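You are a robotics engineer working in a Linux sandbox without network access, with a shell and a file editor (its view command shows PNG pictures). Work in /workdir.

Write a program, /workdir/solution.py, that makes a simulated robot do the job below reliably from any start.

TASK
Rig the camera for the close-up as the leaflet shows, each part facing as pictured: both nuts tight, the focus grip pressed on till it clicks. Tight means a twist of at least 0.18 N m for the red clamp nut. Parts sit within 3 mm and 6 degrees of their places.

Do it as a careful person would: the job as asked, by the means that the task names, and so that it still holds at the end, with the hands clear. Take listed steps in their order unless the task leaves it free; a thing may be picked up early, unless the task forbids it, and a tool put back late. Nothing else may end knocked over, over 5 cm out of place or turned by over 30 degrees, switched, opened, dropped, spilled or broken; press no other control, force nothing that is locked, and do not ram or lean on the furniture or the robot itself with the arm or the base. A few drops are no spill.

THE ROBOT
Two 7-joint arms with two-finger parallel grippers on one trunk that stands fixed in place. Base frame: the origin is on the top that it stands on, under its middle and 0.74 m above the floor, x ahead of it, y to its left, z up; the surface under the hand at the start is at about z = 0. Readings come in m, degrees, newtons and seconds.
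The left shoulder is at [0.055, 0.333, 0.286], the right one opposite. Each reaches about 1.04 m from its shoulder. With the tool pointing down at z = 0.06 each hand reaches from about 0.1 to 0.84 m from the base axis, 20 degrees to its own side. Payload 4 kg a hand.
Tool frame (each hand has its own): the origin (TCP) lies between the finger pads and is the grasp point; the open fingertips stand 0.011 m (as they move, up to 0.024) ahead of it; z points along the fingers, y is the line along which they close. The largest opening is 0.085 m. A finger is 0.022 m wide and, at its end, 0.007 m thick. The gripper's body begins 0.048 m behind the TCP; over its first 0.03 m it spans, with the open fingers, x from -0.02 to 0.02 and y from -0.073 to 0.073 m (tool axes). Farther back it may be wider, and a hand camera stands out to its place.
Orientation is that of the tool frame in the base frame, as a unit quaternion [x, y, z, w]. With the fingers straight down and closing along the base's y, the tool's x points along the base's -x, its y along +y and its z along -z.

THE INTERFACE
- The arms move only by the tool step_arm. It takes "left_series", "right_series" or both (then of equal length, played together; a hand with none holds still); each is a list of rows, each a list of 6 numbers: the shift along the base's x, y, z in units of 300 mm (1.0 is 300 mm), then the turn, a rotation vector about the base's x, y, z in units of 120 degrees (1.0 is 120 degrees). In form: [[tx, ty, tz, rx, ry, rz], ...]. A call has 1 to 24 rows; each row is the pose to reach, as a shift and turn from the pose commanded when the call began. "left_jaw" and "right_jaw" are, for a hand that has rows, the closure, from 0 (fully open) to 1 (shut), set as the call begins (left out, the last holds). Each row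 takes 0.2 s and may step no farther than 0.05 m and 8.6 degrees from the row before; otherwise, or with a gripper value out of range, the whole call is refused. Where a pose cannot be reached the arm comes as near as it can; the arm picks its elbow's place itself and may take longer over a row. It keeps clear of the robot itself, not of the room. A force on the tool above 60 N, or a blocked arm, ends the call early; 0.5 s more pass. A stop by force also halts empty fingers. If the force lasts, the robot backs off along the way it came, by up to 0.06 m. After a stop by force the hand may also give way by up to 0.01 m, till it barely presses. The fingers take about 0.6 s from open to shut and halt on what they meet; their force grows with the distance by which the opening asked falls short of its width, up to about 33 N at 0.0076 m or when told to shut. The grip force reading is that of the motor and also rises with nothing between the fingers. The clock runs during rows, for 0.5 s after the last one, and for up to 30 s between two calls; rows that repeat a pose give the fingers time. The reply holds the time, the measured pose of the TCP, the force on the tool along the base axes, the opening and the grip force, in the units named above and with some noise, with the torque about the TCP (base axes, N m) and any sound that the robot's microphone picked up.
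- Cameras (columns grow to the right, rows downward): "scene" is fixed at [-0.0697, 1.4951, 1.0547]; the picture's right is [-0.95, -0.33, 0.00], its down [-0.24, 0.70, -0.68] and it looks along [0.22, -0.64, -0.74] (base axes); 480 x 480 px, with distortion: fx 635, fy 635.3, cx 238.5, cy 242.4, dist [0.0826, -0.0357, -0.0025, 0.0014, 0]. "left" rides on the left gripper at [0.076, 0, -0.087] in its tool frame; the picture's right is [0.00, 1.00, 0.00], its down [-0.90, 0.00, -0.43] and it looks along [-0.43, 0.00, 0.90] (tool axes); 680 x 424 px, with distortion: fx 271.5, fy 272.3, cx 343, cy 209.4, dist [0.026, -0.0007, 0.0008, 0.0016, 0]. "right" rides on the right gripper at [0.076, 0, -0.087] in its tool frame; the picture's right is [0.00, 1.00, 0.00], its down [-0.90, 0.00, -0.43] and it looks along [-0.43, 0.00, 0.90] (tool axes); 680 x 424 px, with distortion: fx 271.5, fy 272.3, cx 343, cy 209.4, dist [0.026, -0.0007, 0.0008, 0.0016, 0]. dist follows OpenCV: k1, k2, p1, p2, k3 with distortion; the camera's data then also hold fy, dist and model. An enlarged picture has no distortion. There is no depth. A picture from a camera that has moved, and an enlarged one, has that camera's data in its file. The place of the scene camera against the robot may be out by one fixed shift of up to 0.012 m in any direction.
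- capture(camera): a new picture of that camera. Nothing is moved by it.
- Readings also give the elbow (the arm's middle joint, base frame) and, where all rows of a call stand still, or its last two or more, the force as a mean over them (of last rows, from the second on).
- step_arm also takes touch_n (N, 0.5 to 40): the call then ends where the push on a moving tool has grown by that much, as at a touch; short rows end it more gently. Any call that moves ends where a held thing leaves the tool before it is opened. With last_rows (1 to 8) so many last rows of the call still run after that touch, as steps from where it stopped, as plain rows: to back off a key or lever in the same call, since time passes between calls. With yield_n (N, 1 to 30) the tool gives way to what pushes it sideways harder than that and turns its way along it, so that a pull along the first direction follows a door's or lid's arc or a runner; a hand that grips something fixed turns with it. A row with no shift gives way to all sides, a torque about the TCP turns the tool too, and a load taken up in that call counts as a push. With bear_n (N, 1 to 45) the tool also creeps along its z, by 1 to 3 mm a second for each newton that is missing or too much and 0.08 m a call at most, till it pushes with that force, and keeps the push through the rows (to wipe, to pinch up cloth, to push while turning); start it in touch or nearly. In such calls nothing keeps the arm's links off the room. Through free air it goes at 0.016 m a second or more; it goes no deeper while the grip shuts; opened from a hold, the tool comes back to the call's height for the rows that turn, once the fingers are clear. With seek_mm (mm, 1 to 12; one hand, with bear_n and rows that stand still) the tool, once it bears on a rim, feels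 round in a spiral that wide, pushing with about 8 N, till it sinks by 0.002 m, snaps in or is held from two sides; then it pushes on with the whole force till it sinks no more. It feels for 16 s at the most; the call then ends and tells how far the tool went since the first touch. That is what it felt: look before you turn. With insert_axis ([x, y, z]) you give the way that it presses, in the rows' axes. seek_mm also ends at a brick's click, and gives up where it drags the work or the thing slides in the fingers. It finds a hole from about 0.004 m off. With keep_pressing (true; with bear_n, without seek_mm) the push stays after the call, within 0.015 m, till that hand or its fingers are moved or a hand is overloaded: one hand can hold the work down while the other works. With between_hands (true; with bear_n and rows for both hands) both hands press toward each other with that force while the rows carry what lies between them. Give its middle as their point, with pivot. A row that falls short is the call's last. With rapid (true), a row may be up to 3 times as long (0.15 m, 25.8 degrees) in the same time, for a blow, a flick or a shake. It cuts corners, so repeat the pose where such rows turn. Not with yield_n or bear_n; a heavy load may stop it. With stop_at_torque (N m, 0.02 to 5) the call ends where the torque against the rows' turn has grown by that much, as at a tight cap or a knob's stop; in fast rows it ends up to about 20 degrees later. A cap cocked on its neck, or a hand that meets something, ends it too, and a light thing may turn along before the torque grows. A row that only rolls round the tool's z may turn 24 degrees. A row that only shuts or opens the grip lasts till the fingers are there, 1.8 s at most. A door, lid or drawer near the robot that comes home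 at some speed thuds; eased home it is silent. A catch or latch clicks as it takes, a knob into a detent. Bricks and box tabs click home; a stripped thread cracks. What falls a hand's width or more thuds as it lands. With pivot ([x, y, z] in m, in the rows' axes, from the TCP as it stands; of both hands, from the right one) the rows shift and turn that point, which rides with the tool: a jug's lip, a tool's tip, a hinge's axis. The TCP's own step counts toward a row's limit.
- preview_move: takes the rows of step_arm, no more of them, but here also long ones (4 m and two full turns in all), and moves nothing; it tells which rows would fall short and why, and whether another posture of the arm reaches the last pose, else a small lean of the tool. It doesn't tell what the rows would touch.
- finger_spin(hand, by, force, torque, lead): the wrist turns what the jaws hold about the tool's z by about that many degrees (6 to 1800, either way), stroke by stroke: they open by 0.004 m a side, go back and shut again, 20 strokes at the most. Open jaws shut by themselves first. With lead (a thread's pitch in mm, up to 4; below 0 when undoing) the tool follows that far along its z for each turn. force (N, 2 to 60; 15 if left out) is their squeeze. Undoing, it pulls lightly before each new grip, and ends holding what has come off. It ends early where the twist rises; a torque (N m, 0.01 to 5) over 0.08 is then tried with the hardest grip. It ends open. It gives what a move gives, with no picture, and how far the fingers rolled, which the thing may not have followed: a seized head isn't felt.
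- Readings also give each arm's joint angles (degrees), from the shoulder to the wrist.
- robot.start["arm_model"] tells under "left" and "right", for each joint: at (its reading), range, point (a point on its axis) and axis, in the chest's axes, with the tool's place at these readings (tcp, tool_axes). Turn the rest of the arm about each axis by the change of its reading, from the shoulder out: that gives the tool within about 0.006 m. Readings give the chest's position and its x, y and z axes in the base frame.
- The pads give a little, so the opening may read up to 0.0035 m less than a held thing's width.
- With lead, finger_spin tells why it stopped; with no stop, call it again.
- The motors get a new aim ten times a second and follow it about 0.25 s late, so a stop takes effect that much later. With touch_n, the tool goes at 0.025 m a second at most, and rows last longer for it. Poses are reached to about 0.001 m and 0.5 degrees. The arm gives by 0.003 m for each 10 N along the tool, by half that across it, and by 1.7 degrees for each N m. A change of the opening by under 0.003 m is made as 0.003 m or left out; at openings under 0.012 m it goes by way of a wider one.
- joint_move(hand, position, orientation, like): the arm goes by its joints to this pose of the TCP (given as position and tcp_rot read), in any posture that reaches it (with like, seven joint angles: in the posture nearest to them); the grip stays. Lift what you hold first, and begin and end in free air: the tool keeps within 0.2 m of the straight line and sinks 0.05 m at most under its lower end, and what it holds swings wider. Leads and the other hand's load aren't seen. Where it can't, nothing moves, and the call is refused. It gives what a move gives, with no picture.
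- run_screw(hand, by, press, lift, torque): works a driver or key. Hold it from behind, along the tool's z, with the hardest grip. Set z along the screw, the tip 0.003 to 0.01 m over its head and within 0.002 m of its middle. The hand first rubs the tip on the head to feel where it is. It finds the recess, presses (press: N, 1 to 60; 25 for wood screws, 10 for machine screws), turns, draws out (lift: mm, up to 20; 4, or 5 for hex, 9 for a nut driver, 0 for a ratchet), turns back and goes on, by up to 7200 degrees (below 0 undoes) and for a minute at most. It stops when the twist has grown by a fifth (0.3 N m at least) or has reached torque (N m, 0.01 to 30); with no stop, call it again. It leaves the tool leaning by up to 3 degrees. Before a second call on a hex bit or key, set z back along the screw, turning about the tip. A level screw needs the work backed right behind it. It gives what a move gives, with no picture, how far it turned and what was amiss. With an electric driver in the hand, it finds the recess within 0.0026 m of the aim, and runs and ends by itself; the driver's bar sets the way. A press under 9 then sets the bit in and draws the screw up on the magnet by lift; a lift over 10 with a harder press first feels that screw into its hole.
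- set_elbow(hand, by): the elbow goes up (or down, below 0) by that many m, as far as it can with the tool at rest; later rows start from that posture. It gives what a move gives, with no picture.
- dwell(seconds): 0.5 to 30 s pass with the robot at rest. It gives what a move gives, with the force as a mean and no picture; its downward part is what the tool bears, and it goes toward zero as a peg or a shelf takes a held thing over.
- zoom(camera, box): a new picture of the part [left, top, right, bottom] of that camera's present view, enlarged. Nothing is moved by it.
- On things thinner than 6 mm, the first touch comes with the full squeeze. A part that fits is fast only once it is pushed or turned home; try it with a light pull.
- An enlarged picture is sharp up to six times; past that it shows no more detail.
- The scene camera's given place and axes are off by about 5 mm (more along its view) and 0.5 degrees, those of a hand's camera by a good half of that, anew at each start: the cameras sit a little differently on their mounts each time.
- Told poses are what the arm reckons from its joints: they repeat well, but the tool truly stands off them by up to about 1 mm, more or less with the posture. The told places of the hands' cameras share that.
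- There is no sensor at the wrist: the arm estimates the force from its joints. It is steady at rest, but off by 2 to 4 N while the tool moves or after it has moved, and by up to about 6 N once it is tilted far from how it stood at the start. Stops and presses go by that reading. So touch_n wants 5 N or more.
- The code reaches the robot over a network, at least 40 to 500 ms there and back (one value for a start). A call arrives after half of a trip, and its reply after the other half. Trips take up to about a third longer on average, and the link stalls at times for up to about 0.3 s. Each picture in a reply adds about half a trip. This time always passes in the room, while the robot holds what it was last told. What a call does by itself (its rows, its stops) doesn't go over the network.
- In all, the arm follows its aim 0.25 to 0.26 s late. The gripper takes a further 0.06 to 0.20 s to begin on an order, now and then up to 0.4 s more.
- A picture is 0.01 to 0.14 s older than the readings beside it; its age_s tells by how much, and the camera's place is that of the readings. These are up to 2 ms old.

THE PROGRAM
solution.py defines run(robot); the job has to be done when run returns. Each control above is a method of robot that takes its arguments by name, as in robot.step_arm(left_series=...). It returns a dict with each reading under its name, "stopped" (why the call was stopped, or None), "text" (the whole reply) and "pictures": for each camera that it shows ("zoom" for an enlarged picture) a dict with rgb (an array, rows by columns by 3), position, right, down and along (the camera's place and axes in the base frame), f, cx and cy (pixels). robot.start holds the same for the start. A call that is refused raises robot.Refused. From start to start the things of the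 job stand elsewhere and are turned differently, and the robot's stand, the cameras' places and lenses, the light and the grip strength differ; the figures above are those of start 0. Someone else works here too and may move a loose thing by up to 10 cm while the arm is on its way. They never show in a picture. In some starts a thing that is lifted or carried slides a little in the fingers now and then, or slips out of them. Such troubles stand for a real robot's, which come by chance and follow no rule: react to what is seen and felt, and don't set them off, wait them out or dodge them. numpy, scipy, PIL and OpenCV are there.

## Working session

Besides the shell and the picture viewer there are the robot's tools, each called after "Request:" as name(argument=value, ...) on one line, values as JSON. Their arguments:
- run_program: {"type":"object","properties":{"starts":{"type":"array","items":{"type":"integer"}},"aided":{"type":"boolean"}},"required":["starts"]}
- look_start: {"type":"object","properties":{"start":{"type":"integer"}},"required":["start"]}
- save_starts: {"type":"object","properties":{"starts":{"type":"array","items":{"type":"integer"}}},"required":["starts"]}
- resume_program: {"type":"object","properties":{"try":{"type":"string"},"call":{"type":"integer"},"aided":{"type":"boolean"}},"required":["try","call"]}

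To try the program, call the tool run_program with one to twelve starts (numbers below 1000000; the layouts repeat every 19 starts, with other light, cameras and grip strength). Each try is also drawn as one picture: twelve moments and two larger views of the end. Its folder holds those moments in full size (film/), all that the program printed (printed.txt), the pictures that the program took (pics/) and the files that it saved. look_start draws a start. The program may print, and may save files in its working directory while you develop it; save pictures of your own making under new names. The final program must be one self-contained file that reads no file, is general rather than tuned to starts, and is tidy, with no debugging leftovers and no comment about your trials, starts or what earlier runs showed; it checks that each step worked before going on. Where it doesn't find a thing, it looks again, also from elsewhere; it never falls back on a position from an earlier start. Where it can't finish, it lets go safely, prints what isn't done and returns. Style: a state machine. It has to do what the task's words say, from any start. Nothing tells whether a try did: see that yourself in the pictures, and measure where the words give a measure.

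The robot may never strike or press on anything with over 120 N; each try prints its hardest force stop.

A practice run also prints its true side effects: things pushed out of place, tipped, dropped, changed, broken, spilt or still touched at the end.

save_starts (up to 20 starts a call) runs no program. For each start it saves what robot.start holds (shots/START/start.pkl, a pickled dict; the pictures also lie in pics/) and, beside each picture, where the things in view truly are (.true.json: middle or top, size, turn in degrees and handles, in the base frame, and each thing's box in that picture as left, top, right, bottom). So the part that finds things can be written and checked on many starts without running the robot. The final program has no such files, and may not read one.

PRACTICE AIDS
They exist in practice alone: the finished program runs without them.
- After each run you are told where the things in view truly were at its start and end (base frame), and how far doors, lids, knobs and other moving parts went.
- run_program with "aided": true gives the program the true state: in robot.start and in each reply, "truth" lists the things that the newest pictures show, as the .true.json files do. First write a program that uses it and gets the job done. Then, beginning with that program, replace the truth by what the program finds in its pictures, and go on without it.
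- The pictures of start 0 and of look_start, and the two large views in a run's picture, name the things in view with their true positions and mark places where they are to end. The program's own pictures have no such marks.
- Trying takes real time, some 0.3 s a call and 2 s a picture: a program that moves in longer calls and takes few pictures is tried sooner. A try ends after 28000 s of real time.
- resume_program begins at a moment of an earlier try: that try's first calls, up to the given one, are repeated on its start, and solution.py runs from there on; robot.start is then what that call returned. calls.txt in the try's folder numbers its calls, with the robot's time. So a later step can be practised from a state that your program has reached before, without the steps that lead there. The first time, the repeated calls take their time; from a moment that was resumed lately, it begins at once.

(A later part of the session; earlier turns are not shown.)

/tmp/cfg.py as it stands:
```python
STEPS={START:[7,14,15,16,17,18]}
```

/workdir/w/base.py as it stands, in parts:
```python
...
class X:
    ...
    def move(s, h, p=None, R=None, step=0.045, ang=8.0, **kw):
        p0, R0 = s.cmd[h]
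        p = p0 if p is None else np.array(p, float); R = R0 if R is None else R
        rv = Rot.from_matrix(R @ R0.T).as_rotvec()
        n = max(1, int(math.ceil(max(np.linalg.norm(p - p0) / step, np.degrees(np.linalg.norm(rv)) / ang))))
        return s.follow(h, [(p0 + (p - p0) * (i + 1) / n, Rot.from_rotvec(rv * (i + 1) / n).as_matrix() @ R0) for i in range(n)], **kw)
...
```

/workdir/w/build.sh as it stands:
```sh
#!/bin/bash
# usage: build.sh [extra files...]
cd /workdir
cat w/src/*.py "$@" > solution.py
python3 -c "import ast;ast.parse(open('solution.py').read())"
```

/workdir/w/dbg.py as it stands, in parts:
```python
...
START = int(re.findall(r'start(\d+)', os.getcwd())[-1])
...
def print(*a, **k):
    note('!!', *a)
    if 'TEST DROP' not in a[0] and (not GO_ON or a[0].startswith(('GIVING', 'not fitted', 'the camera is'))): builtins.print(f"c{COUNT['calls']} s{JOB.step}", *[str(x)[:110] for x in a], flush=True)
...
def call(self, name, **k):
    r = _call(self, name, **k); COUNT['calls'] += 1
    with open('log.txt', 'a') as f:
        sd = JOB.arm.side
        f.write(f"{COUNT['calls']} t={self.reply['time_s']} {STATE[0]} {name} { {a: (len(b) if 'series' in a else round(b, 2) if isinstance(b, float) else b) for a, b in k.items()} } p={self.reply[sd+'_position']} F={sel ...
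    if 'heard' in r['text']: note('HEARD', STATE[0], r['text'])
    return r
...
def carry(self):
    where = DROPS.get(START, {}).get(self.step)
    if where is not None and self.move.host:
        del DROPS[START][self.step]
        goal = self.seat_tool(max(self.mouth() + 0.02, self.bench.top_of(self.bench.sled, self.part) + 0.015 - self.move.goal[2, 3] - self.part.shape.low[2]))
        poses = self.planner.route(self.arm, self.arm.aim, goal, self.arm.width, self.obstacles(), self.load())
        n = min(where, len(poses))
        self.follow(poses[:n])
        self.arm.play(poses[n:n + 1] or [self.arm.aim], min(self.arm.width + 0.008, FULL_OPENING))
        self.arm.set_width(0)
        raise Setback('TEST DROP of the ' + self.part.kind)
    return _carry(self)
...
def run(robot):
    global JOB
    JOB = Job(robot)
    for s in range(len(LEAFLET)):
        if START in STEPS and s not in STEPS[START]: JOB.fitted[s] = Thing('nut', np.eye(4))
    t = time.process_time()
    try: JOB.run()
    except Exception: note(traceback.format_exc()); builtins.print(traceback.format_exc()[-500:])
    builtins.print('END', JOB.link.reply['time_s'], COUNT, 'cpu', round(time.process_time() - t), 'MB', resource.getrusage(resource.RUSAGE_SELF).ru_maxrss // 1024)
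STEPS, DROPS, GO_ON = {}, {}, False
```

```bash
cd /workdir && python3 - <<'EOF'
s=open('/workdir/w/dbg.py').read()
s=s.replace('''    where = DROPS.get(START, {}).get(self.step)
    if where is not None and self.move.host:
        del DROPS[START][self.step]
''','''    where = DROPS.get(START, {}).get(self.step)
    if where and self.move.host:
        where = where.pop(0)
''')
s=s.replace("    if 'heard' in r['text']:","    if self.reply['time_s'] > CAP: raise RuntimeError('time cap')\n    if 'heard' in r['text']:")
s=s.replace("STEPS, DROPS, GO_ON = {}, {}, False","STEPS, DROPS, GO_ON, CAP = {}, {}, False, 1e9")
s=s.replace("builtins.print(traceback.format_exc()[-500:])","builtins.print(traceback.format_exc()[-200:])")
open('/workdir/w/dbg.py','w').write(s)
open('/tmp/cfg.py','w').write('''
A,B,C=[7,14,15,16,17,18],[7,8,9,11,12,13],[0,1,2,3,4,6]
STEPS={119:A,121:A,123:A,125:A,127:A,129:A,120:B,124:B,128:B,122:C,126:C,130:C}
DROPS={119:{18:[3,4],15:[4]},121:{18:[5,2],16:[3]},123:{18:[2,6],17:[4]},125:{18:[4,3],14:[3]},127:{18:[6,3],7:[3]},129:{18:[3,5],16:[6]},
 120:{12:[4],13:[2],9:[4]},124:{12:[2],8:[3],9:[6]},128:{12:[6],13:[4],11:[3]},122:{4:[3],6:[3],2:[3]},126:{4:[5],6:[2],0:[2]},130:{4:[2],6:[5],3:[4]}}
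GO_ON,CAP=True,1750
''')
EOF
w/build.sh w/dbg.py /tmp/cfg.py; cat w/sb.py
```

```text
import sys,re,glob
for d in sorted(glob.glob(f'/workdir/runs/{sys.argv[1]}_start*'),key=lambda d:int(d.split('start')[1])):
    if sys.argv[2:] and d.split('start')[1] not in sys.argv[2:]: continue
    out=[];last=None
    for l in open(d+'/notes.txt'):
        m=re.match(r'\s*c(\d+) v(\d+) (!!|drag )(.*)',l)
        if not m: continue
        t=m[4].strip() if m[3]=='!!' else 'DRAG'
        t=re.sub(r'the (left|right) arm stopped.*left the tool.*','SLIP',t); t=re.sub(r'carry: TEST DROP of the','DROP',t)
        t=t.replace('choose: no hand can take the','nohand').replace('is not where it was','notthere').replace('the fingers did not close on the','noclose').replace('the fingers met something on their way to the','met').replace('no finger can get at the','nofinger').replace(' the ',' ').replace('grasp: ','').replace('inspect: ','').replace('examine: ','')[:60]
        if t==last: out[-1]+='+'
        else: out.append(f'c{m[1]} {t}')
        last=t
    print(d.split('start')[1],' | '.join(out))
```

Request:
run_program(starts=[119,120,121,122,123,124,125,126,127,128,129,130], aided=true)

```text
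start 119: the program ran to its end; ended at 987 s after 405 calls; force stops 0; side effects: none; picture: runs/032_start119/film.png
truly, at the start (base frame, m): camera sled middle [0.352, 0.06, 0.032], turned -90.0 degrees; carbon rod middle [0.453, 0.06, 0.013], turned -90.0 degrees; rod clamp middle [0.195, 0.11, 0.006], turned 60.0 degrees; carbon rod middle [0.498, 0.06, 0.013], turned -90.0 degrees; rod clamp middle [0.386, -0.253, 0.006], turned 144.0 degrees; film camera middle [0.204, 0.374, 0.041], turned -13.0 degrees; macro lens middle [0.092, 0.13, 0.025], turned 55.0 degrees; filter hood middle [0.63, 0.35, 0.039], turned -125.0 degrees; orange lens filter middle [0.485, -0.14, 0.047], turned -90.0 degrees; green lens filter middle [0.485, -0.18, 0.047], turned -90.0 degrees; memory cartridge middle [0.485, -0.26, 0.022], turned -90.0 degrees; camera battery middle [0.174, 0.208, 0.025], turned -32.0 degrees; accessory bar middle [0.287, -0.152, 0.013], turned -86.0 degrees; little monitor middle [0.104, -0.048, 0.026], turned 81.0 degrees; camera microphone middle [0.154, -0.25, 0.021], turned 28.0 degrees; camera floodlight middle [0.052, -0.161, 0.023], turned 118.0 degrees
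truly, at the end (base frame, m): camera sled middle [0.352, 0.06, 0.032], turned -90.0 degrees; carbon rod middle [0.453, 0.06, 0.013], turned -90.0 degrees; rod clamp middle [0.195, 0.11, 0.006], turned 60.0 degrees; carbon rod middle [0.498, 0.06, 0.013], turned -90.0 degrees; rod clamp middle [0.386, -0.253, 0.006], turned 144.0 degrees; film camera middle [0.37, 0.105, 0.081], turned -90.0 degrees; macro lens middle [0.092, 0.13, 0.025], turned 55.0 degrees; filter hood middle [0.63, 0.35, 0.039], turned -125.0 degrees; orange lens filter middle [0.485, -0.14, 0.047], turned -90.0 degrees; green lens filter middle [0.485, -0.18, 0.047], turned -90.0 degrees; memory cartridge middle [0.485, -0.26, 0.022], turned -90.0 degrees; camera battery middle [0.174, 0.208, 0.025], turned -32.0 degrees; accessory bar middle [0.37, 0.089, 0.125], turned 90.0 degrees; little monitor middle [0.31, 0.089, 0.152], turned -90.0 degrees; camera microphone middle [0.369, 0.088, 0.147], turned -90.0 degrees; camera floodlight middle [0.43, 0.084, 0.149], turned -90.0 degrees
c403 sNone the camera is rigged
END 986.8 {'calls': 405, 'looks': 140} cpu 329 MB 254

start 120: the program ran to its end; ended at 1751 s after 492 calls; force stops 0; side effects: none; picture: runs/032_start120/film.png
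truly, at the start (base frame, m): camera sled middle [0.326, 0.359, 0.032], turned -91.0 degrees; carbon rod middle [0.439, 0.354, 0.013], turned -91.0 degrees; rod clamp middle [0.154, 0.436, 0.006], turned -108.0 degrees; carbon rod middle [0.484, 0.354, 0.013], turned -91.0 degrees; rod clamp middle [0.168, 0.178, 0.006], turned -117.0 degrees; macro lens middle [0.529, 0.643, 0.025], turned 150.0 degrees; filter hood middle [0.378, 0.7, 0.039], turned -57.0 degrees; orange lens filter middle [0.485, 0.16, 0.047], turned -90.0 degrees; green lens filter middle [0.485, 0.12, 0.047], turned -90.0 degrees; memory cartridge middle [0.485, 0.04, 0.022], turned -90.0 degrees; camera battery middle [0.402, 0.583, 0.025], turned 8.0 degrees; accessory bar middle [0.309, 0.169, 0.013], turned -91.0 degrees; little monitor middle [0.36, -0.006, 0.026], turned -162.0 degrees; camera microphone middle [0.267, 0.059, 0.021], turned 19.0 degrees; camera floodlight middle [0.366, 0.084, 0.023], turned 50.0 degrees; white diffuser middle [0.485, 0.08, 0.034], turned -90.0 degrees
truly, at the end (base frame, m): camera sled middle [0.326, 0.359, 0.032], turned -91.0 degrees; carbon rod middle [0.441, 0.354, 0.013], turned -89.0 degrees; rod clamp middle [0.154, 0.436, 0.006], turned -108.0 degrees; carbon rod middle [0.486, 0.354, 0.013], turned -89.0 degrees; rod clamp middle [0.168, 0.178, 0.006], turned -117.0 degrees; film camera middle [0.345, 0.403, 0.081], turned -91.0 degrees; macro lens middle [0.345, 0.342, 0.077], turned -91.0 degrees; filter hood middle [0.344, 0.279, 0.077], turned -91.0 degrees; orange lens filter middle [0.344, 0.291, 0.093], turned -90.0 degrees; green lens filter middle [0.193, 0.635, 0.003], turned 0.0 degrees; memory cartridge middle [0.489, 0.142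, 0.022], turned 90.0 degrees; camera battery middle [0.402, 0.583, 0.025], turned 8.0 degrees; accessory bar middle [0.306, 0.172, 0.013], turned -90.0 degrees; little monitor middle [0.36, -0.006, 0.026], turned -162.0 degrees; camera microphone middle [0.267, 0.059, 0.021], turned 19.0 degrees; camera floodlight middle [0.425, 0.68, 0.023], turned 0.0 degrees
c296 s9 GIVING UP
ns)
  File "solution.py", line 2687, in call
    if self.reply['time_s'] > CAP: raise RuntimeError('time cap')
                                   ^^^^^^^^^^^^^^^^^^^^^^^^^^^^^^
RuntimeError: time cap

END 1750.6 {'calls': 492, 'looks': 186} cpu 883 MB 254

start 121: the program ran to its end; ended at 757 s after 326 calls; force stops 0; side effects: none; picture: runs/032_start121/film.png
truly, at the start (base frame, m): camera sled middle [0.352, 0.16, 0.032], turned -90.0 degrees; carbon rod middle [0.453, 0.16, 0.013], turned -90.0 degrees; rod clamp middle [0.238, 0.184, 0.006], turned 25.0 degrees; carbon rod middle [0.498, 0.16, 0.013], turned -90.0 degrees; rod clamp middle [0.325, -0.059, 0.006], turned 176.0 degrees; macro lens middle [0.595, 0.454, 0.025], turned -13.0 degrees; filter hood middle [0.312, 0.503, 0.039], turned 75.0 degrees; orange lens filter middle [0.485, -0.04, 0.047], turned -90.0 degrees; green lens filter middle [0.485, -0.08, 0.047], turned -90.0 degrees; memory cartridge middle [0.485, -0.16, 0.022], turned -90.0 degrees; camera battery middle [0.499, 0.421, 0.025], turned 132.0 degrees; accessory bar middle [0.112, 0.086, 0.013], turned 154.0 degrees; little monitor middle [0.024, -0.096, 0.026], turned 17.0 degrees; camera microphone middle [0.345, -0.158, 0.021], turned -131.0 degrees; camera floodlight middle [0.217, -0.138, 0.023], turned 116.0 degrees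; white diffuser middle [0.485, -0.12, 0.034], turned -90.0 degrees
truly, at the end (base frame, m): camera sled middle [0.352, 0.16, 0.032], turned -90.0 degrees; carbon rod middle [0.453, 0.16, 0.013], turned -90.0 degrees; rod clamp middle [0.238, 0.184, 0.006], turned 25.0 degrees; carbon rod middle [0.498, 0.16, 0.013], turned -90.0 degrees; rod clamp middle [0.325, -0.059, 0.006], turned 176.0 degrees; film camera middle [0.37, 0.204, 0.081], turned -90.0 degrees; macro lens middle [0.595, 0.454, 0.025], turned -13.0 degrees; filter hood middle [0.312, 0.503, 0.039], turned 75.0 degrees; orange lens filter middle [0.463, -0.041, 0.047], turned -89.0 degrees; green lens filter middle [0.485, -0.08, 0.047], turned -90.0 degrees; memory cartridge middle [0.485, -0.16, 0.022], turned -90.0 degrees; camera battery middle [0.499, 0.421, 0.025], turned 132.0 degrees; accessory bar middle [0.37, 0.189, 0.125], turned -90.0 degrees; little monitor middle [0.31, 0.188, 0.152], turned -90.0 degrees; camera microphone middle [0.37, 0.187, 0.147], turned -90.0 degrees; camera floodlight middle [0.43, 0.185, 0.149], turned -90.0 degrees
c325 sNone the camera is rigged
END 756.7 {'calls': 326, 'looks': 114} cpu 232 MB 260

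start 122: the program ran to its end; ended at 1315 s after 415 calls; force stops 0; side effects: none; picture: runs/032_start122/film.png
truly, at the start (base frame, m): camera sled middle [0.352, 0.16, 0.032], turned -90.0 degrees; carbon rod middle [0.453, 0.16, 0.013], turned -90.0 degrees; rod clamp middle [0.445, 0.489, 0.006], turned -42.0 degrees; carbon rod middle [0.498, 0.16, 0.013], turned -90.0 degrees; rod clamp middle [0.204, 0.114, 0.006], turned -41.0 degrees; film camera middle [0.189, 0.44, 0.041], turned -32.0 degrees; macro lens middle [0.226, 0.265, 0.025], turned 176.0 degrees; filter hood middle [0.453, 0.38, 0.039], turned -2.0 degrees; orange lens filter middle [0.485, -0.04, 0.047], turned -90.0 degrees; green lens filter middle [0.485, -0.08, 0.047], turned -90.0 degrees; memory cartridge middle [0.485, -0.16, 0.022], turned -90.0 degrees; camera battery middle [0.534, 0.417, 0.025], turned -170.0 degrees; accessory bar middle [0.276, -0.056, 0.013], turned -96.0 degrees; little monitor middle [0.248, -0.118, 0.026], turned 170.0 degrees; camera microphone middle [0.109, 0.077, 0.021], turned -40.0 degrees; camera floodlight middle [0.34, -0.166, 0.023], turned 161.0 degrees
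truly, at the end (base frame, m): camera sled middle [0.352, 0.16, 0.032], turned -90.0 degrees; carbon rod middle [0.4, 0.161, 0.03], turned -90.0 degrees; rod clamp middle [0.371, 0.025, 0.043], turned 90.0 degrees; carbon rod middle [0.34, 0.16, 0.03], turned -90.0 degrees; rod clamp middle [0.37, 0.294, 0.043], turned 90.0 degrees; film camera middle [0.189, 0.44, 0.041], turned -32.0 degrees; macro lens middle [0.226, 0.265, 0.025], turned 176.0 degrees; filter hood middle [0.478, 0.325, 0.039], turned -3.0 degrees; orange lens filter middle [0.485, -0.04, 0.047], turned -90.0 degrees; green lens filter middle [0.485, -0.08, 0.047], turned -90.0 degrees; memory cartridge middle [0.485, -0.16, 0.022], turned -90.0 degrees; camera battery middle [0.534, 0.417, 0.025], turned -170.0 degrees; accessory bar middle [0.276, -0.056, 0.013], turned -96.0 degrees; little monitor middle [0.248, -0.118, 0.026], turned 170.0 degrees; camera microphone middle [0.109, 0.077, 0.021], turned -40.0 degrees; camera floodlight middle [0.34, -0.166, 0.023], turned 161.0 degrees
c414 sNone the camera is rigged
END 1315.2 {'calls': 415, 'looks': 133} cpu 267 MB 260

start 123: the program ran to its end; ended at 908 s after 349 calls; force stops 0; side effects: none; picture: runs/032_start123/film.png
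truly, at the start (base frame, m): camera sled middle [0.343, 0.071, 0.032], turned -88.0 degrees; carbon rod middle [0.453, 0.06, 0.013], turned -90.0 degrees; rod clamp middle [0.174, -0.058, 0.006], turned -162.0 degrees; carbon rod middle [0.498, 0.06, 0.013], turned -90.0 degrees; rod clamp middle [0.3, -0.281, 0.006], turned 155.0 degrees; macro lens middle [0.335, 0.393, 0.025], turned -150.0 degrees; filter hood middle [0.549, 0.329, 0.039], turned 97.0 degrees; orange lens filter middle [0.485, -0.14, 0.047], turned -90.0 degrees; green lens filter middle [0.485, -0.18, 0.047], turned -90.0 degrees; memory cartridge middle [0.485, -0.26, 0.022], turned -90.0 degrees; camera battery middle [0.443, 0.288, 0.025], turned 150.0 degrees; accessory bar middle [0.307, -0.161, 0.013], turned -83.0 degrees; little monitor middle [0.196, 0.055, 0.026], turned -129.0 degrees; camera microphone middle [0.093, -0.102, 0.021], turned -118.0 degrees; camera floodlight middle [0.395, -0.309, 0.023], turned -101.0 degrees; white diffuser middle [0.485, -0.22, 0.034], turned -90.0 degrees
truly, at the end (base frame, m): camera sled middle [0.343, 0.071, 0.032], turned -88.0 degrees; carbon rod middle [0.453, 0.06, 0.013], turned -90.0 degrees; rod clamp middle [0.174, -0.058, 0.006], turned -162.0 degrees; carbon rod middle [0.498, 0.06, 0.013], turned -90.0 degrees; rod clamp middle [0.3, -0.281, 0.006], turned 155.0 degrees; film camera middle [0.359, 0.117, 0.081], turned -88.0 degrees; filter hood middle [0.549, 0.329, 0.039], turned 97.0 degrees; orange lens filter middle [0.485, -0.14, 0.047], turned -90.0 degrees; green lens filter middle [0.485, -0.18, 0.047], turned -90.0 degrees; memory cartridge middle [0.485, -0.26, 0.022], turned -90.0 degrees; camera battery middle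 [0.443, 0.288, 0.025], turned 150.0 degrees; accessory bar middle [0.36, 0.101, 0.125], turned 92.0 degrees; little monitor middle [0.3, 0.098, 0.152], turned -87.0 degrees; camera microphone middle [0.36, 0.099, 0.147], turned -87.0 degrees; camera floodlight middle [0.419, 0.098, 0.149], turned -87.0 degrees; white diffuser middle [0.42, 0.086, 0.16], turned 93.0 degrees
c347 sNone the camera is rigged
END 908.3 {'calls': 349, 'looks': 122} cpu 381 MB 255

start 124: the program ran to its end; ended at 692 s after 303 calls; force stops 0; side effects: none; picture: runs/032_start124/film.png
truly, at the start (base frame, m): camera sled middle [0.352, 0.16, 0.032], turned -90.0 degrees; carbon rod middle [0.453, 0.16, 0.013], turned -90.0 degrees; rod clamp middle [0.15, 0.18, 0.006], turned 119.0 degrees; carbon rod middle [0.498, 0.16, 0.013], turned -90.0 degrees; film camera middle [0.209, 0.434, 0.041], turned -90.0 degrees; macro lens middle [0.314, 0.426, 0.029], turned -75.0 degrees; filter hood middle [0.449, 0.436, 0.039], turned -108.0 degrees; orange lens filter middle [0.485, -0.04, 0.047], turned -90.0 degrees; green lens filter middle [0.485, -0.08, 0.047], turned -90.0 degrees; memory cartridge middle [0.485, -0.16, 0.022], turned -90.0 degrees; camera battery middle [0.546, 0.504, 0.025], turned -49.0 degrees; accessory bar middle [0.347, -0.041, 0.013], turned -93.0 degrees; little monitor middle [0.367, -0.214, 0.026], turned -142.0 degrees; camera microphone middle [0.247, -0.202, 0.021], turned 159.0 degrees; camera floodlight middle [0.371, -0.113, 0.023], turned -1.0 degrees; white diffuser middle [0.485, -0.12, 0.034], turned -90.0 degrees
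truly, at the end (base frame, m): camera sled middle [0.352, 0.16, 0.032], turned -90.0 degrees; carbon rod middle [0.452, 0.16, 0.013], turned -90.0 degrees; rod clamp middle [0.15, 0.18, 0.006], turned 119.0 degrees; carbon rod middle [0.497, 0.16, 0.013], turned -90.0 degrees; rod clamp middle [0.155, -0.111, 0.006], turned -153.0 degrees; film camera middle [0.37, 0.205, 0.081], turned -90.0 degrees; macro lens middle [0.371, 0.143, 0.077], turned -89.0 degrees; filter hood middle [0.37, 0.08, 0.077], turned -89.0 degrees; orange lens filter middle [0.371, 0.092, 0.093], turned -89.0 degrees; green lens filter middle [0.371, 0.068, 0.093], turned -89.0 degrees; memory cartridge middle [0.371, 0.211, 0.114], turned -90.0 degrees; camera battery middle [0.546, 0.504, 0.025], turned -49.0 degrees; accessory bar middle [0.347, -0.041, 0.013], turned -93.0 degrees; little monitor middle [0.367, -0.214, 0.026], turned -142.0 degrees; camera microphone middle [0.247, -0.202, 0.021], turned 159.0 degrees; camera floodlight middle [0.371, -0.113, 0.023], turned -1.0 degrees
c302 sNone the camera is rigged
END 692.1 {'calls': 303, 'looks': 107} cpu 217 MB 259

start 125: the program ran to its end; ended at 1768 s after 338 calls; force stops 0; side effects: none; picture: runs/032_start125/film.png
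truly, at the start (base frame, m): camera sled middle [0.316, 0.247, 0.032], turned -97.0 degrees; carbon rod middle [0.453, 0.26, 0.013], turned -90.0 degrees; rod clamp middle [0.296, 0.594, 0.006], turned 142.0 degrees; carbon rod middle [0.498, 0.26, 0.013], turned -90.0 degrees; rod clamp middle [0.323, -0.089, 0.006], turned -96.0 degrees; film camera middle [0.166, 0.553, 0.041], turned 85.0 degrees; macro lens middle [0.163, 0.431, 0.025], turned -132.0 degrees; filter hood middle [0.457, 0.502, 0.039], turned 106.0 degrees; orange lens filter middle [0.485, 0.06, 0.047], turned -90.0 degrees; green lens filter middle [0.485, 0.02, 0.047], turned -90.0 degrees; memory cartridge middle [0.485, -0.06, 0.022], turned -90.0 degrees; camera battery middle [0.384, 0.584, 0.025], turned 57.0 degrees; accessory bar middle [0.335, 0.047, 0.013], turned -93.0 degrees; little monitor middle [0.171, 0.007, 0.026], turned 162.0 degrees; camera microphone middle [0.148, 0.229, 0.021], turned -129.0 degrees; camera floodlight middle [0.636, -0.063, 0.023], turned 158.0 degrees
truly, at the end (base frame, m): camera sled middle [0.316, 0.247, 0.032], turned -97.0 degrees; carbon rod middle [0.453, 0.26, 0.013], turned -90.0 degrees; rod clamp middle [0.296, 0.594, 0.006], turned 142.0 degrees; carbon rod middle [0.498, 0.26, 0.013], turned -90.0 degrees; rod clamp middle [0.323, -0.089, 0.006], turned -96.0 degrees; film camera middle [0.338, 0.29, 0.081], turned -97.0 degrees; macro lens middle [0.163, 0.431, 0.025], turned -132.0 degrees; filter hood middle [0.457, 0.502, 0.039], turned 106.0 degrees; orange lens filter middle [0.485, 0.06, 0.047], turned -90.0 degrees; green lens filter middle [0.485, 0.02, 0.047], turned -90.0 degrees; memory cartridge middle [0.485, -0.06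, 0.022], turned -90.0 degrees; camera battery middle [0.384, 0.584, 0.025], turned 57.0 degrees; accessory bar middle [0.352, 0.143, 0.028], turned -62.0 degrees; little monitor middle [0.171, 0.007, 0.026], turned 162.0 degrees; camera microphone middle [0.148, 0.229, 0.021], turned -129.0 degrees; camera floodlight middle [0.636, -0.063, 0.023], turned 158.0 degrees
ns)
  File "solution.py", line 2687, in call
    if self.reply['time_s'] > CAP: raise RuntimeError('time cap')
                                   ^^^^^^^^^^^^^^^^^^^^^^^^^^^^^^
RuntimeError: time cap

END 1767.4 {'calls': 338, 'looks': 126} cpu 1484 MB 253

start 126: the program ran to its end; ended at 1161 s after 398 calls; force stops 0; side effects: none; picture: runs/032_start126/film.png
truly, at the start (base frame, m): camera sled middle [0.352, 0.16, 0.032], turned -90.0 degrees; carbon rod middle [0.453, 0.16, 0.013], turned -90.0 degrees; rod clamp middle [0.196, 0.32, 0.006], turned 8.0 degrees; carbon rod middle [0.498, 0.16, 0.013], turned -90.0 degrees; rod clamp middle [0.109, 0.057, 0.006], turned -100.0 degrees; film camera middle [0.092, 0.19, 0.041], turned 85.0 degrees; macro lens middle [0.119, 0.503, 0.025], turned -160.0 degrees; filter hood middle [0.478, 0.427, 0.039], turned -75.0 degrees; orange lens filter middle [0.485, -0.04, 0.047], turned -90.0 degrees; green lens filter middle [0.485, -0.08, 0.047], turned -90.0 degrees; memory cartridge middle [0.485, -0.16, 0.022], turned -90.0 degrees; camera battery middle [0.547, 0.512, 0.025], turned 82.0 degrees; accessory bar middle [0.327, -0.075, 0.013], turned -105.0 degrees; little monitor middle [0.084, -0.072, 0.026], turned -167.0 degrees; camera microphone middle [0.344, -0.169, 0.021], turned -175.0 degrees; camera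 floodlight middle [0.561, -0.172, 0.023], turned 167.0 degrees
truly, at the end (base frame, m): camera sled middle [0.352, 0.16, 0.032], turned -90.0 degrees; carbon rod middle [0.4, 0.16, 0.03], turned -90.0 degrees; rod clamp middle [0.371, 0.026, 0.043], turned -90.0 degrees; carbon rod middle [0.339, 0.161, 0.03], turned -90.0 degrees; rod clamp middle [0.369, 0.294, 0.043], turned 90.0 degrees; film camera middle [0.092, 0.19, 0.041], turned 85.0 degrees; macro lens middle [0.119, 0.503, 0.025], turned -160.0 degrees; filter hood middle [0.478, 0.427, 0.039], turned -75.0 degrees; orange lens filter middle [0.485, -0.04, 0.047], turned -90.0 degrees; green lens filter middle [0.485, -0.08, 0.047], turned -90.0 degrees; memory cartridge middle [0.485, -0.16, 0.022], turned -90.0 degrees; camera battery middle [0.547, 0.512, 0.025], turned 82.0 degrees; accessory bar middle [0.327, -0.075, 0.013], turned -105.0 degrees; little monitor middle [0.084, -0.072, 0.026], turned -167.0 degrees; camera microphone middle [0.344, -0.169, 0.021], turned -175.0 degrees; camera floodlight middle [0.561, -0.172, 0.023], turned 167.0 degrees
c397 sNone the camera is rigged
END 1160.8 {'calls': 398, 'looks': 127} cpu 273 MB 259

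start 127: the program ran to its end; ended at 973 s after 334 calls; force stops 0; side effects: none; picture: runs/032_start127/film.png
truly, at the start (base frame, m): camera sled middle [0.352, 0.06, 0.032], turned -90.0 degrees; carbon rod middle [0.453, 0.06, 0.013], turned -90.0 degrees; rod clamp middle [0.085, 0.24, 0.006], turned -91.0 degrees; carbon rod middle [0.498, 0.06, 0.013], turned -90.0 degrees; rod clamp middle [0.153, -0.122, 0.006], turned -86.0 degrees; film camera middle [0.229, 0.371, 0.041], turned 179.0 degrees; macro lens middle [0.347, 0.296, 0.029], turned -96.0 degrees; filter hood middle [0.447, 0.31, 0.039], turned -122.0 degrees; orange lens filter middle [0.485, -0.14, 0.047], turned -90.0 degrees; green lens filter middle [0.485, -0.18, 0.047], turned -90.0 degrees; memory cartridge middle [0.485, -0.26, 0.022], turned -90.0 degrees; camera battery middle [0.551, 0.397, 0.025], turned 164.0 degrees; accessory bar middle [0.316, -0.131, 0.013], turned -87.0 degrees; little monitor middle [0.14, -0.208, 0.026], turned 1.0 degrees; camera microphone middle [0.351, -0.292, 0.021], turned -72.0 degrees; camera floodlight middle [0.372, -0.204, 0.023], turned -57.0 degrees
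truly, at the end (base frame, m): camera sled middle [0.352, 0.06, 0.032], turned -90.0 degrees; carbon rod middle [0.453, 0.06, 0.013], turned -90.0 degrees; rod clamp middle [0.085, 0.24, 0.006], turned -91.0 degrees; carbon rod middle [0.498, 0.06, 0.013], turned -90.0 degrees; rod clamp middle [0.153, -0.122, 0.006], turned -86.0 degrees; film camera middle [0.37, 0.105, 0.081], turned -90.0 degrees; macro lens middle [0.347, 0.296, 0.029], turned -96.0 degrees; filter hood middle [0.447, 0.31, 0.039], turned -122.0 degrees; orange lens filter middle [0.485, -0.14, 0.047], turned -90.0 degrees; green lens filter middle [0.485, -0.18, 0.047], turned -90.0 degrees; memory cartridge middle [0.485, -0.26, 0.022], turned -90.0 degrees; camera battery middle [0.551, 0.397, 0.025], turned 164.0 degrees; accessory bar middle [0.37, 0.09, 0.125], turned 90.0 degrees; little monitor middle [0.31, 0.09, 0.152], turned -89.0 degrees; camera microphone middle [0.37, 0.088, 0.147], turned -90.0 degrees; camera floodlight middle [0.43, 0.085, 0.149], turned -90.0 degrees
c332 sNone the camera is rigged
END 973.1 {'calls': 334, 'looks': 126} cpu 510 MB 254

start 128: the program ran to its end; ended at 875 s after 309 calls; force stops 0; side effects: none; picture: runs/032_start128/film.png
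truly, at the start (base frame, m): camera sled middle [0.352, 0.16, 0.032], turned -90.0 degrees; carbon rod middle [0.453, 0.16, 0.013], turned -90.0 degrees; rod clamp middle [0.178, 0.129, 0.006], turned -15.0 degrees; carbon rod middle [0.498, 0.16, 0.013], turned -90.0 degrees; rod clamp middle [0.152, 0.021, 0.006], turned 116.0 degrees; film camera middle [0.114, 0.459, 0.041], turned -75.0 degrees; macro lens middle [0.222, 0.486, 0.025], turned 24.0 degrees; filter hood middle [0.451, 0.459, 0.039], turned 29.0 degrees; orange lens filter middle [0.485, -0.04, 0.047], turned -90.0 degrees; green lens filter middle [0.485, -0.08, 0.047], turned -90.0 degrees; memory cartridge middle [0.485, -0.16, 0.022], turned -90.0 degrees; camera battery middle [0.34, 0.492, 0.025], turned -164.0 degrees; accessory bar middle [0.309, -0.055, 0.013], turned 86.0 degrees; little monitor middle [0.053, -0.126, 0.026], turned 73.0 degrees; camera microphone middle [0.394, -0.114, 0.021], turned -17.0 degrees; camera floodlight middle [0.343, -0.205, 0.023], turned -160.0 degrees
truly, at the end (base frame, m): camera sled middle [0.352, 0.16, 0.032], turned -90.0 degrees; carbon rod middle [0.453, 0.16, 0.013], turned -90.0 degrees; rod clamp middle [0.178, 0.129, 0.006], turned -15.0 degrees; carbon rod middle [0.498, 0.16, 0.013], turned -90.0 degrees; rod clamp middle [0.152, 0.021, 0.006], turned 116.0 degrees; film camera middle [0.37, 0.205, 0.081], turned -89.0 degrees; macro lens middle [0.371, 0.143, 0.077], turned -90.0 degrees; filter hood middle [0.37, 0.08, 0.077], turned 90.0 degrees; orange lens filter middle [0.371, 0.091, 0.093], turned -90.0 degrees; green lens filter middle [0.371, 0.067, 0.093], turned -90.0 degrees; memory cartridge middle [0.371, 0.211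, 0.114], turned -89.0 degrees; camera battery middle [0.34, 0.492, 0.025], turned -164.0 degrees; accessory bar middle [0.309, -0.055, 0.013], turned 86.0 degrees; little monitor middle [0.053, -0.126, 0.026], turned 73.0 degrees; camera microphone middle [0.394, -0.114, 0.021], turned -17.0 degrees; camera floodlight middle [0.343, -0.205, 0.023], turned -160.0 degrees
c308 sNone the camera is rigged
END 874.9 {'calls': 309, 'looks': 112} cpu 364 MB 260

start 129: the program ran to its end; ended at 838 s after 336 calls; force stops 0; side effects: none; picture: runs/032_start129/film.png
truly, at the start (base frame, m): camera sled middle [0.322, 0.34, 0.032], turned 88.0 degrees; carbon rod middle [0.441, 0.365, 0.013], turned -92.0 degrees; rod clamp middle [0.302, 0.544, 0.006], turned 86.0 degrees; carbon rod middle [0.486, 0.363, 0.013], turned -92.0 degrees; rod clamp middle [0.17, 0.183, 0.006], turned -134.0 degrees; film camera middle [0.232, 0.681, 0.041], turned 109.0 degrees; macro lens middle [0.325, 0.702, 0.025], turned 165.0 degrees; filter hood middle [0.482, 0.641, 0.039], turned 12.0 degrees; orange lens filter middle [0.485, 0.16, 0.047], turned -90.0 degrees; green lens filter middle [0.485, 0.12, 0.047], turned -90.0 degrees; memory cartridge middle [0.485, 0.04, 0.022], turned -90.0 degrees; camera battery middle [0.11, 0.572, 0.025], turned 126.0 degrees; accessory bar middle [0.342, 0.148, 0.013], turned -90.0 degrees; little monitor middle [0.158, -0.012, 0.026], turned -161.0 degrees; camera microphone middle [0.243, 0.036, 0.021], turned -14.0 degrees; camera floodlight middle [0.347, 0.087, 0.023], turned -109.0 degrees
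truly, at the end (base frame, m): camera sled middle [0.322, 0.34, 0.032], turned 88.0 degrees; carbon rod middle [0.441, 0.365, 0.013], turned -92.0 degrees; rod clamp middle [0.302, 0.544, 0.006], turned 86.0 degrees; carbon rod middle [0.486, 0.363, 0.013], turned -92.0 degrees; rod clamp middle [0.17, 0.183, 0.006], turned -134.0 degrees; film camera middle [0.302, 0.296, 0.081], turned 88.0 degrees; macro lens middle [0.325, 0.702, 0.025], turned 165.0 degrees; filter hood middle [0.482, 0.641, 0.039], turned 12.0 degrees; orange lens filter middle [0.473, 0.169, 0.047], turned -94.0 degrees; green lens filter middle [0.469, 0.129, 0.047], turned -94.0 degrees; memory cartridge middle [0.467, 0.045, 0.022], turned -94.0 degrees; camera battery middle [0.11, 0.572, 0.025], turned 126.0 degrees; accessory bar middle [0.303, 0.311, 0.125], turned -92.0 degrees; little monitor middle [0.363, 0.308, 0.152], turned 88.0 degrees; camera microphone middle [0.303, 0.312, 0.147], turned 88.0 degrees; camera floodlight middle [0.243, 0.317, 0.149], turned 87.0 degrees
c335 sNone the camera is rigged
END 837.5 {'calls': 336, 'looks': 116} cpu 402 MB 255

start 130: the program ran to its end; ended at 1406 s after 526 calls; force stops 0; side effects: none; picture: runs/032_start130/film.png
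truly, at the start (base frame, m): camera sled middle [0.352, 0.26, 0.032], turned -90.0 degrees; carbon rod middle [0.453, 0.26, 0.013], turned -90.0 degrees; rod clamp middle [0.213, 0.35, 0.006], turned 98.0 degrees; carbon rod middle [0.498, 0.26, 0.013], turned -90.0 degrees; rod clamp middle [0.4, -0.055, 0.006], turned 164.0 degrees; film camera middle [0.101, 0.511, 0.041], turned -89.0 degrees; macro lens middle [0.362, 0.592, 0.025], turned 67.0 degrees; filter hood middle [0.579, 0.528, 0.039], turned -128.0 degrees; orange lens filter middle [0.485, 0.06, 0.047], turned -90.0 degrees; green lens filter middle [0.485, 0.02, 0.047], turned -90.0 degrees; memory cartridge middle [0.485, -0.06, 0.022], turned -90.0 degrees; camera battery middle [0.467, 0.59, 0.025], turned 73.0 degrees; accessory bar middle [0.348, 0.066, 0.013], turned -94.0 degrees; little monitor middle [0.198, 0.028, 0.026], turned 153.0 degrees; camera microphone middle [0.274, -0.044, 0.021], turned -152.0 degrees; camera floodlight middle [0.287, -0.125, 0.023], turned -173.0 degrees
truly, at the end (base frame, m): camera sled middle [0.352, 0.26, 0.032], turned -90.0 degrees; carbon rod middle [0.4, 0.261, 0.03], turned -90.0 degrees; rod clamp middle [0.369, 0.394, 0.043], turned 90.0 degrees; carbon rod middle [0.34, 0.259, 0.03], turned -90.0 degrees; rod clamp middle [0.37, 0.126, 0.043], turned 90.0 degrees; film camera middle [0.101, 0.511, 0.041], turned -89.0 degrees; macro lens middle [0.362, 0.592, 0.025], turned 67.0 degrees; filter hood middle [0.579, 0.528, 0.039], turned -128.0 degrees; orange lens filter middle [0.485, 0.06, 0.047], turned -90.0 degrees; green lens filter middle [0.485, 0.02, 0.047], turned -90.0 degrees; memory cartridge middle [0.485, -0.06, 0.022],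 turned -90.0 degrees; camera battery middle [0.467, 0.59, 0.025], turned 73.0 degrees; accessory bar middle [0.348, 0.067, 0.013], turned -94.0 degrees; little monitor middle [0.198, 0.028, 0.026], turned 153.0 degrees; camera microphone middle [0.274, -0.044, 0.021], turned -152.0 degrees; camera floodlight middle [0.287, -0.125, 0.023], turned -173.0 degrees
c524 s6 GIVING UP
c524 sNone the camera is rigged
END 1406.1 {'calls': 526, 'looks': 193} cpu 336 MB 254
```

```bash
cd /workdir && cp w/final_v9.py solution.py; python3 w/sb.py 032 | cut -c1-900; for s in 119 121 123 127 129; do echo "-- $s"; grep -n "== t=.*diffuser\| bar \|inserted" runs/032_start$s/notes.txt | awk '/diffuser/{f=1} f' | cut -d: -f2- | cut -c1-120 | tail -9; done
```

```text
119 c97 DROP microphone | c213 DROP diffuser | c257 SLIP | c283 DROP diffuser | c325 SLIP | c403 the camera is rigged
120 c115 DROP cartridge | c128 no hand can take cartridge [477.2 40.2 12. ] 90.000 | c136 scrutinize: cartridge notthere | c169 no hand can take cartridge [484.2 41.1 12. ] 90.001 | c176 scrutinize: cartridge notthere | c183 no hand can take cartridge [489.9 142.4 27.8] 51.664 | c183 drag: nofinger cartridge | c183 no hand can take cartridge [489.9 142.4 27.8] 51.664 | c190 no hand can take cartridge [489.5 141. 23.1] 89.675 | c197 no hand can take cartridge [489.4 141. 23.1] 89.678 | c197 drag: nofinger cartridge | c197 no hand can take cartridge [489.4 141. 23.1] 89.678 | c204 no hand can take cartridge [489.5 141.1 23.1] 89.678 | c211 no hand can take cartridge [489.5 140.8 23.2] 89.675 | c211 drag: nofinger cartridge | c211 no hand can take cartridge [489.5 140.8 23.2] 89.675 | c218 no hand can take cartridge [489.7 141. 23.1] 89.680 | c225 no hand can take cartridge [489.4 141. 23.1
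121 c145 DROP floodlight | c216 DROP diffuser+ | c325 the camera is rigged
122 c65 no hand can take rod [509.1 160.4 12.1] 0.0004 | c107 DROP clamp | c158 no hand can take clamp [377.9 454.8 12. ] 90.000 | c169 no hand can take clamp [377.8 454.9 12.5] 89.993 | c176 no hand can take clamp [377.8 454.9 12.6] 89.994 | c178 DRAG | c227 DROP nut | c310 DROP grip | c414 the camera is rigged
123 c140 DROP monitor | c252 DROP diffuser+ | c347 the camera is rigged
124 c76 DROP lens | c124 DROP cartridge | c236 DROP orange | c302 the camera is rigged
125 c76 DROP bar | c89 no hand can take bar [353.9 137.3 28.5] 90.822 | c96 no hand can take bar [354. 137.5 28.3] 90.811 | c103 no hand can take bar [354.1 137.5 28.4] 90.787 | c106 DRAG | c121 no hand can take bar [354.2 140. 28.4] 89.061 | c128 no hand can take bar [354.3 140. 28.3] 89.080 | c135 no hand can take bar [354.3 139.9 28.3] 89.098 | c137 DRAG | c152 no hand can take bar [353.8 138.7 28. ] 89.051 | c159 no hand can take bar [353.7 138.7 28.3] 89.064 | c166 no hand can take bar [353.7 138.7 28.3] 89.083 | c168 DRAG | c183 no hand can take bar [353.4 140.5 28.1] 88.902 | c190 no hand can take bar [353.4 140.7 28.4] 88.919 | c198 no hand can take bar [353.4 140.6 28.6] 88.930 | c201 DRAG | c209 no hand can take bar [352.6 142.4 28.3] 89.009 | c216 no hand can take bar [352.5 142.3 28.3] 89.028 | c223 no hand can take bar [352.5 142.1 28.4] 89.042 | c225 DRAG | c233 no hand can
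126 c53 DROP rod | c97 no hand can take rod [509.2 161.9 12.3] 0.0027 | c104 no hand can take rod [509.6 143. 5.2] 0.0016 | c111 no hand can take rod [509.6 147.7 5.8] 0.0024 | c116 DRAG | c231 noclose nut | c266 DROP nut | c285 nut notthere | c344 DROP grip | c397 the camera is rigged
127 c49 carry: SLIP | c66 camera notthere | c204 DROP diffuser+ | c332 the camera is rigged
128 c119 DROP hood | c172 DROP orange | c266 DROP green | c308 the camera is rigged
129 c120 DROP floodlight | c191 DROP diffuser | c211 noclose diffuser | c248 DROP diffuser | c335 the camera is rigged
130 c92 noclose clamp | c154 DROP clamp | c234 DROP nut | c313 DROP grip | c353 grip notthere+++ | c412 search: grip is not in sight+++++ | c524 grip notthere | c524 GIVING UP | c524 the camera is rigged
-- 119
  c247 v86 == t=561 step 18 diffuser left l45/45 tilt 90/0 w44 open 62/52 cost 3.5 
  c270 v95 == t=629 step 18 diffuser left l45/45 tilt 90/0 w44 open 62/52 cost 3.5 
  c315 v110 == t=750 step 18 diffuser right l45/45 tilt 90/0 w44 open 62/52 cost 6.9 
  c343 v119 == t=836 step 18 diffuser left l0/0 tilt 90/90 w44 open 62/62 cost 6.7 STAGE
  c361 v124 inserted 0 None [-0.4 -0.3 1. -0.6 -4.4 -2.5] [0.6, -0.2, 2.6]
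  c363 v124 == t=883 step 18 diffuser left l45/45 tilt 90/0 w44 open 62/52 cost 3.5 
  c382 v131 bar 0.806 0.812 (0.0002 0.669)
  c384 v132 bar 0.825 0.804 (0.0002 0.420)
  c385 v132 inserted 0 None [-0. -0. 0.1 -0.1 1.3 0.7] [1.2, -1.1, 0.6]
-- 121
  c204 v74 == t=476 step 18 diffuser left l0/0 tilt 0/0 w4 open 16/12 cost 0.4 
  c230 v83 == t=541 step 18 diffuser left l13/15 tilt 88/90 w44 open 49/62 cost 10.7 STAGE
  c246 v88 inserted 0 None [ 0.4 0.4 0.8 -0.3 3.1 -1.9] [1.0, -0.6, 5.0]
  c248 v88 == t=588 step 18 diffuser left l45/45 tilt 90/0 w44 open 62/52 cost 3.5 
  c274 v97 == t=660 step 18 diffuser left l45/45 tilt 90/0 w44 open 62/52 cost 3.5 
  c312 v108 bar 0.748 0.770 (0.0003 0.133)
  c314 v109 bar 0.686 0.686 (0.0007 0.484)
  c315 v109 inserted 4 None [ 0.1 -0.5 -0.5 9.5 2.4 0.2] [-0.9, 1.4, 0.7]
-- 123
  c239 v84 == t=620 step 18 diffuser left l0/0 tilt 0/0 w4 open 16/12 cost 0.4 
  c266 v93 == t=686 step 18 diffuser left l0/0 tilt 0/0 w44 open 62/52 cost 0.5 
  c270 v95 == t=699 step 18 diffuser left l0/0 tilt 0/0 w44 open 62/52 cost 0.5 
  c295 v104 == t=779 step 18 diffuser left l30/30 tilt 91/90 w44 open 62/62 cost 9.6 STAGE
  c311 v109 inserted 0 None [-0.2 0.2 0.1 2.8 1.4 -3.1] [-0.6, 0.9, -0.7]
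  c313 v109 == t=828 step 18 diffuser left l45/45 tilt 90/0 w44 open 62/52 cost 3.5 
  c333 v116 bar 0.869 0.855 (0.0003 0.472)
  c335 v117 bar 0.879 0.858 (0.0004 0.350)
  c336 v117 inserted 0 None [-0.5 0. 0. -0.8 2.3 -1.8] [0.9, -0.6, -0.4]
-- 127
  c192 v75 == t=551 step 18 diffuser left l0/1 tilt 0/1 w4 open 16/12 cost 0.4 
  c219 v84 == t=620 step 18 diffuser left l2/0 tilt 89/90 w44 open 49/62 cost 10.5 STAGE
  c235 v89 inserted 0 None [ 0.2 -0. 0.5 -1.9 0.2 3.6] [1.4, -2.7, 0.0]
  c237 v89 == t=670 step 18 diffuser left l60/30 tilt 90/0 w44 open 62/52 cost 4.2 
  c263 v98 == t=748 step 18 diffuser left l45/45 tilt 90/0 w44 open 62/52 cost 5.3 
  c283 v105 bar 0.862 0.859 (0.0003 0.274)
  c285 v106 bar 0.875 0.850 (0.0005 0.253)
  c286 v106 inserted 0 None [-0. 0. -0.2 1.8 -1.2 -0.6] [-1.4, -2.1, 1.6]
-- 129
  c217 v80 == t=528 step 18 diffuser left l15/30 tilt 45/90 w44 open 62/62 cost 7.7 STAGE
  c234 v85 inserted 0 None [ 0.2 0.3 1.1 0.9 -0.7 3. ] [-1.0, 1.3, 3.6]
  c236 v85 == t=584 step 18 diffuser left l45/45 tilt 90/0 w44 open 62/52 cost 3.5 
  c262 v94 == t=676 step 18 diffuser left l0/0 tilt 90/90 w60 open 78/78 cost 7.3 STAGE
  c279 v99 inserted 0 None [ 0.2 0.1 0.6 1.9 0.9 -3.1] [0.2, 0.7, 2.8]
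  c281 v99 == t=730 step 18 diffuser left l45/45 tilt 90/0 w44 open 62/52 cost 3.7 
  c319 v110 bar 0.829 0.826 (0.0003 0.0588)
  c321 v111 bar 0.822 0.815 (0.0006 0.132)
  c322 v111 inserted 4 None [ 0. 0. -0.3 -0.7 2.7 -5. ] [0.6, 1.5, 0.2]
```

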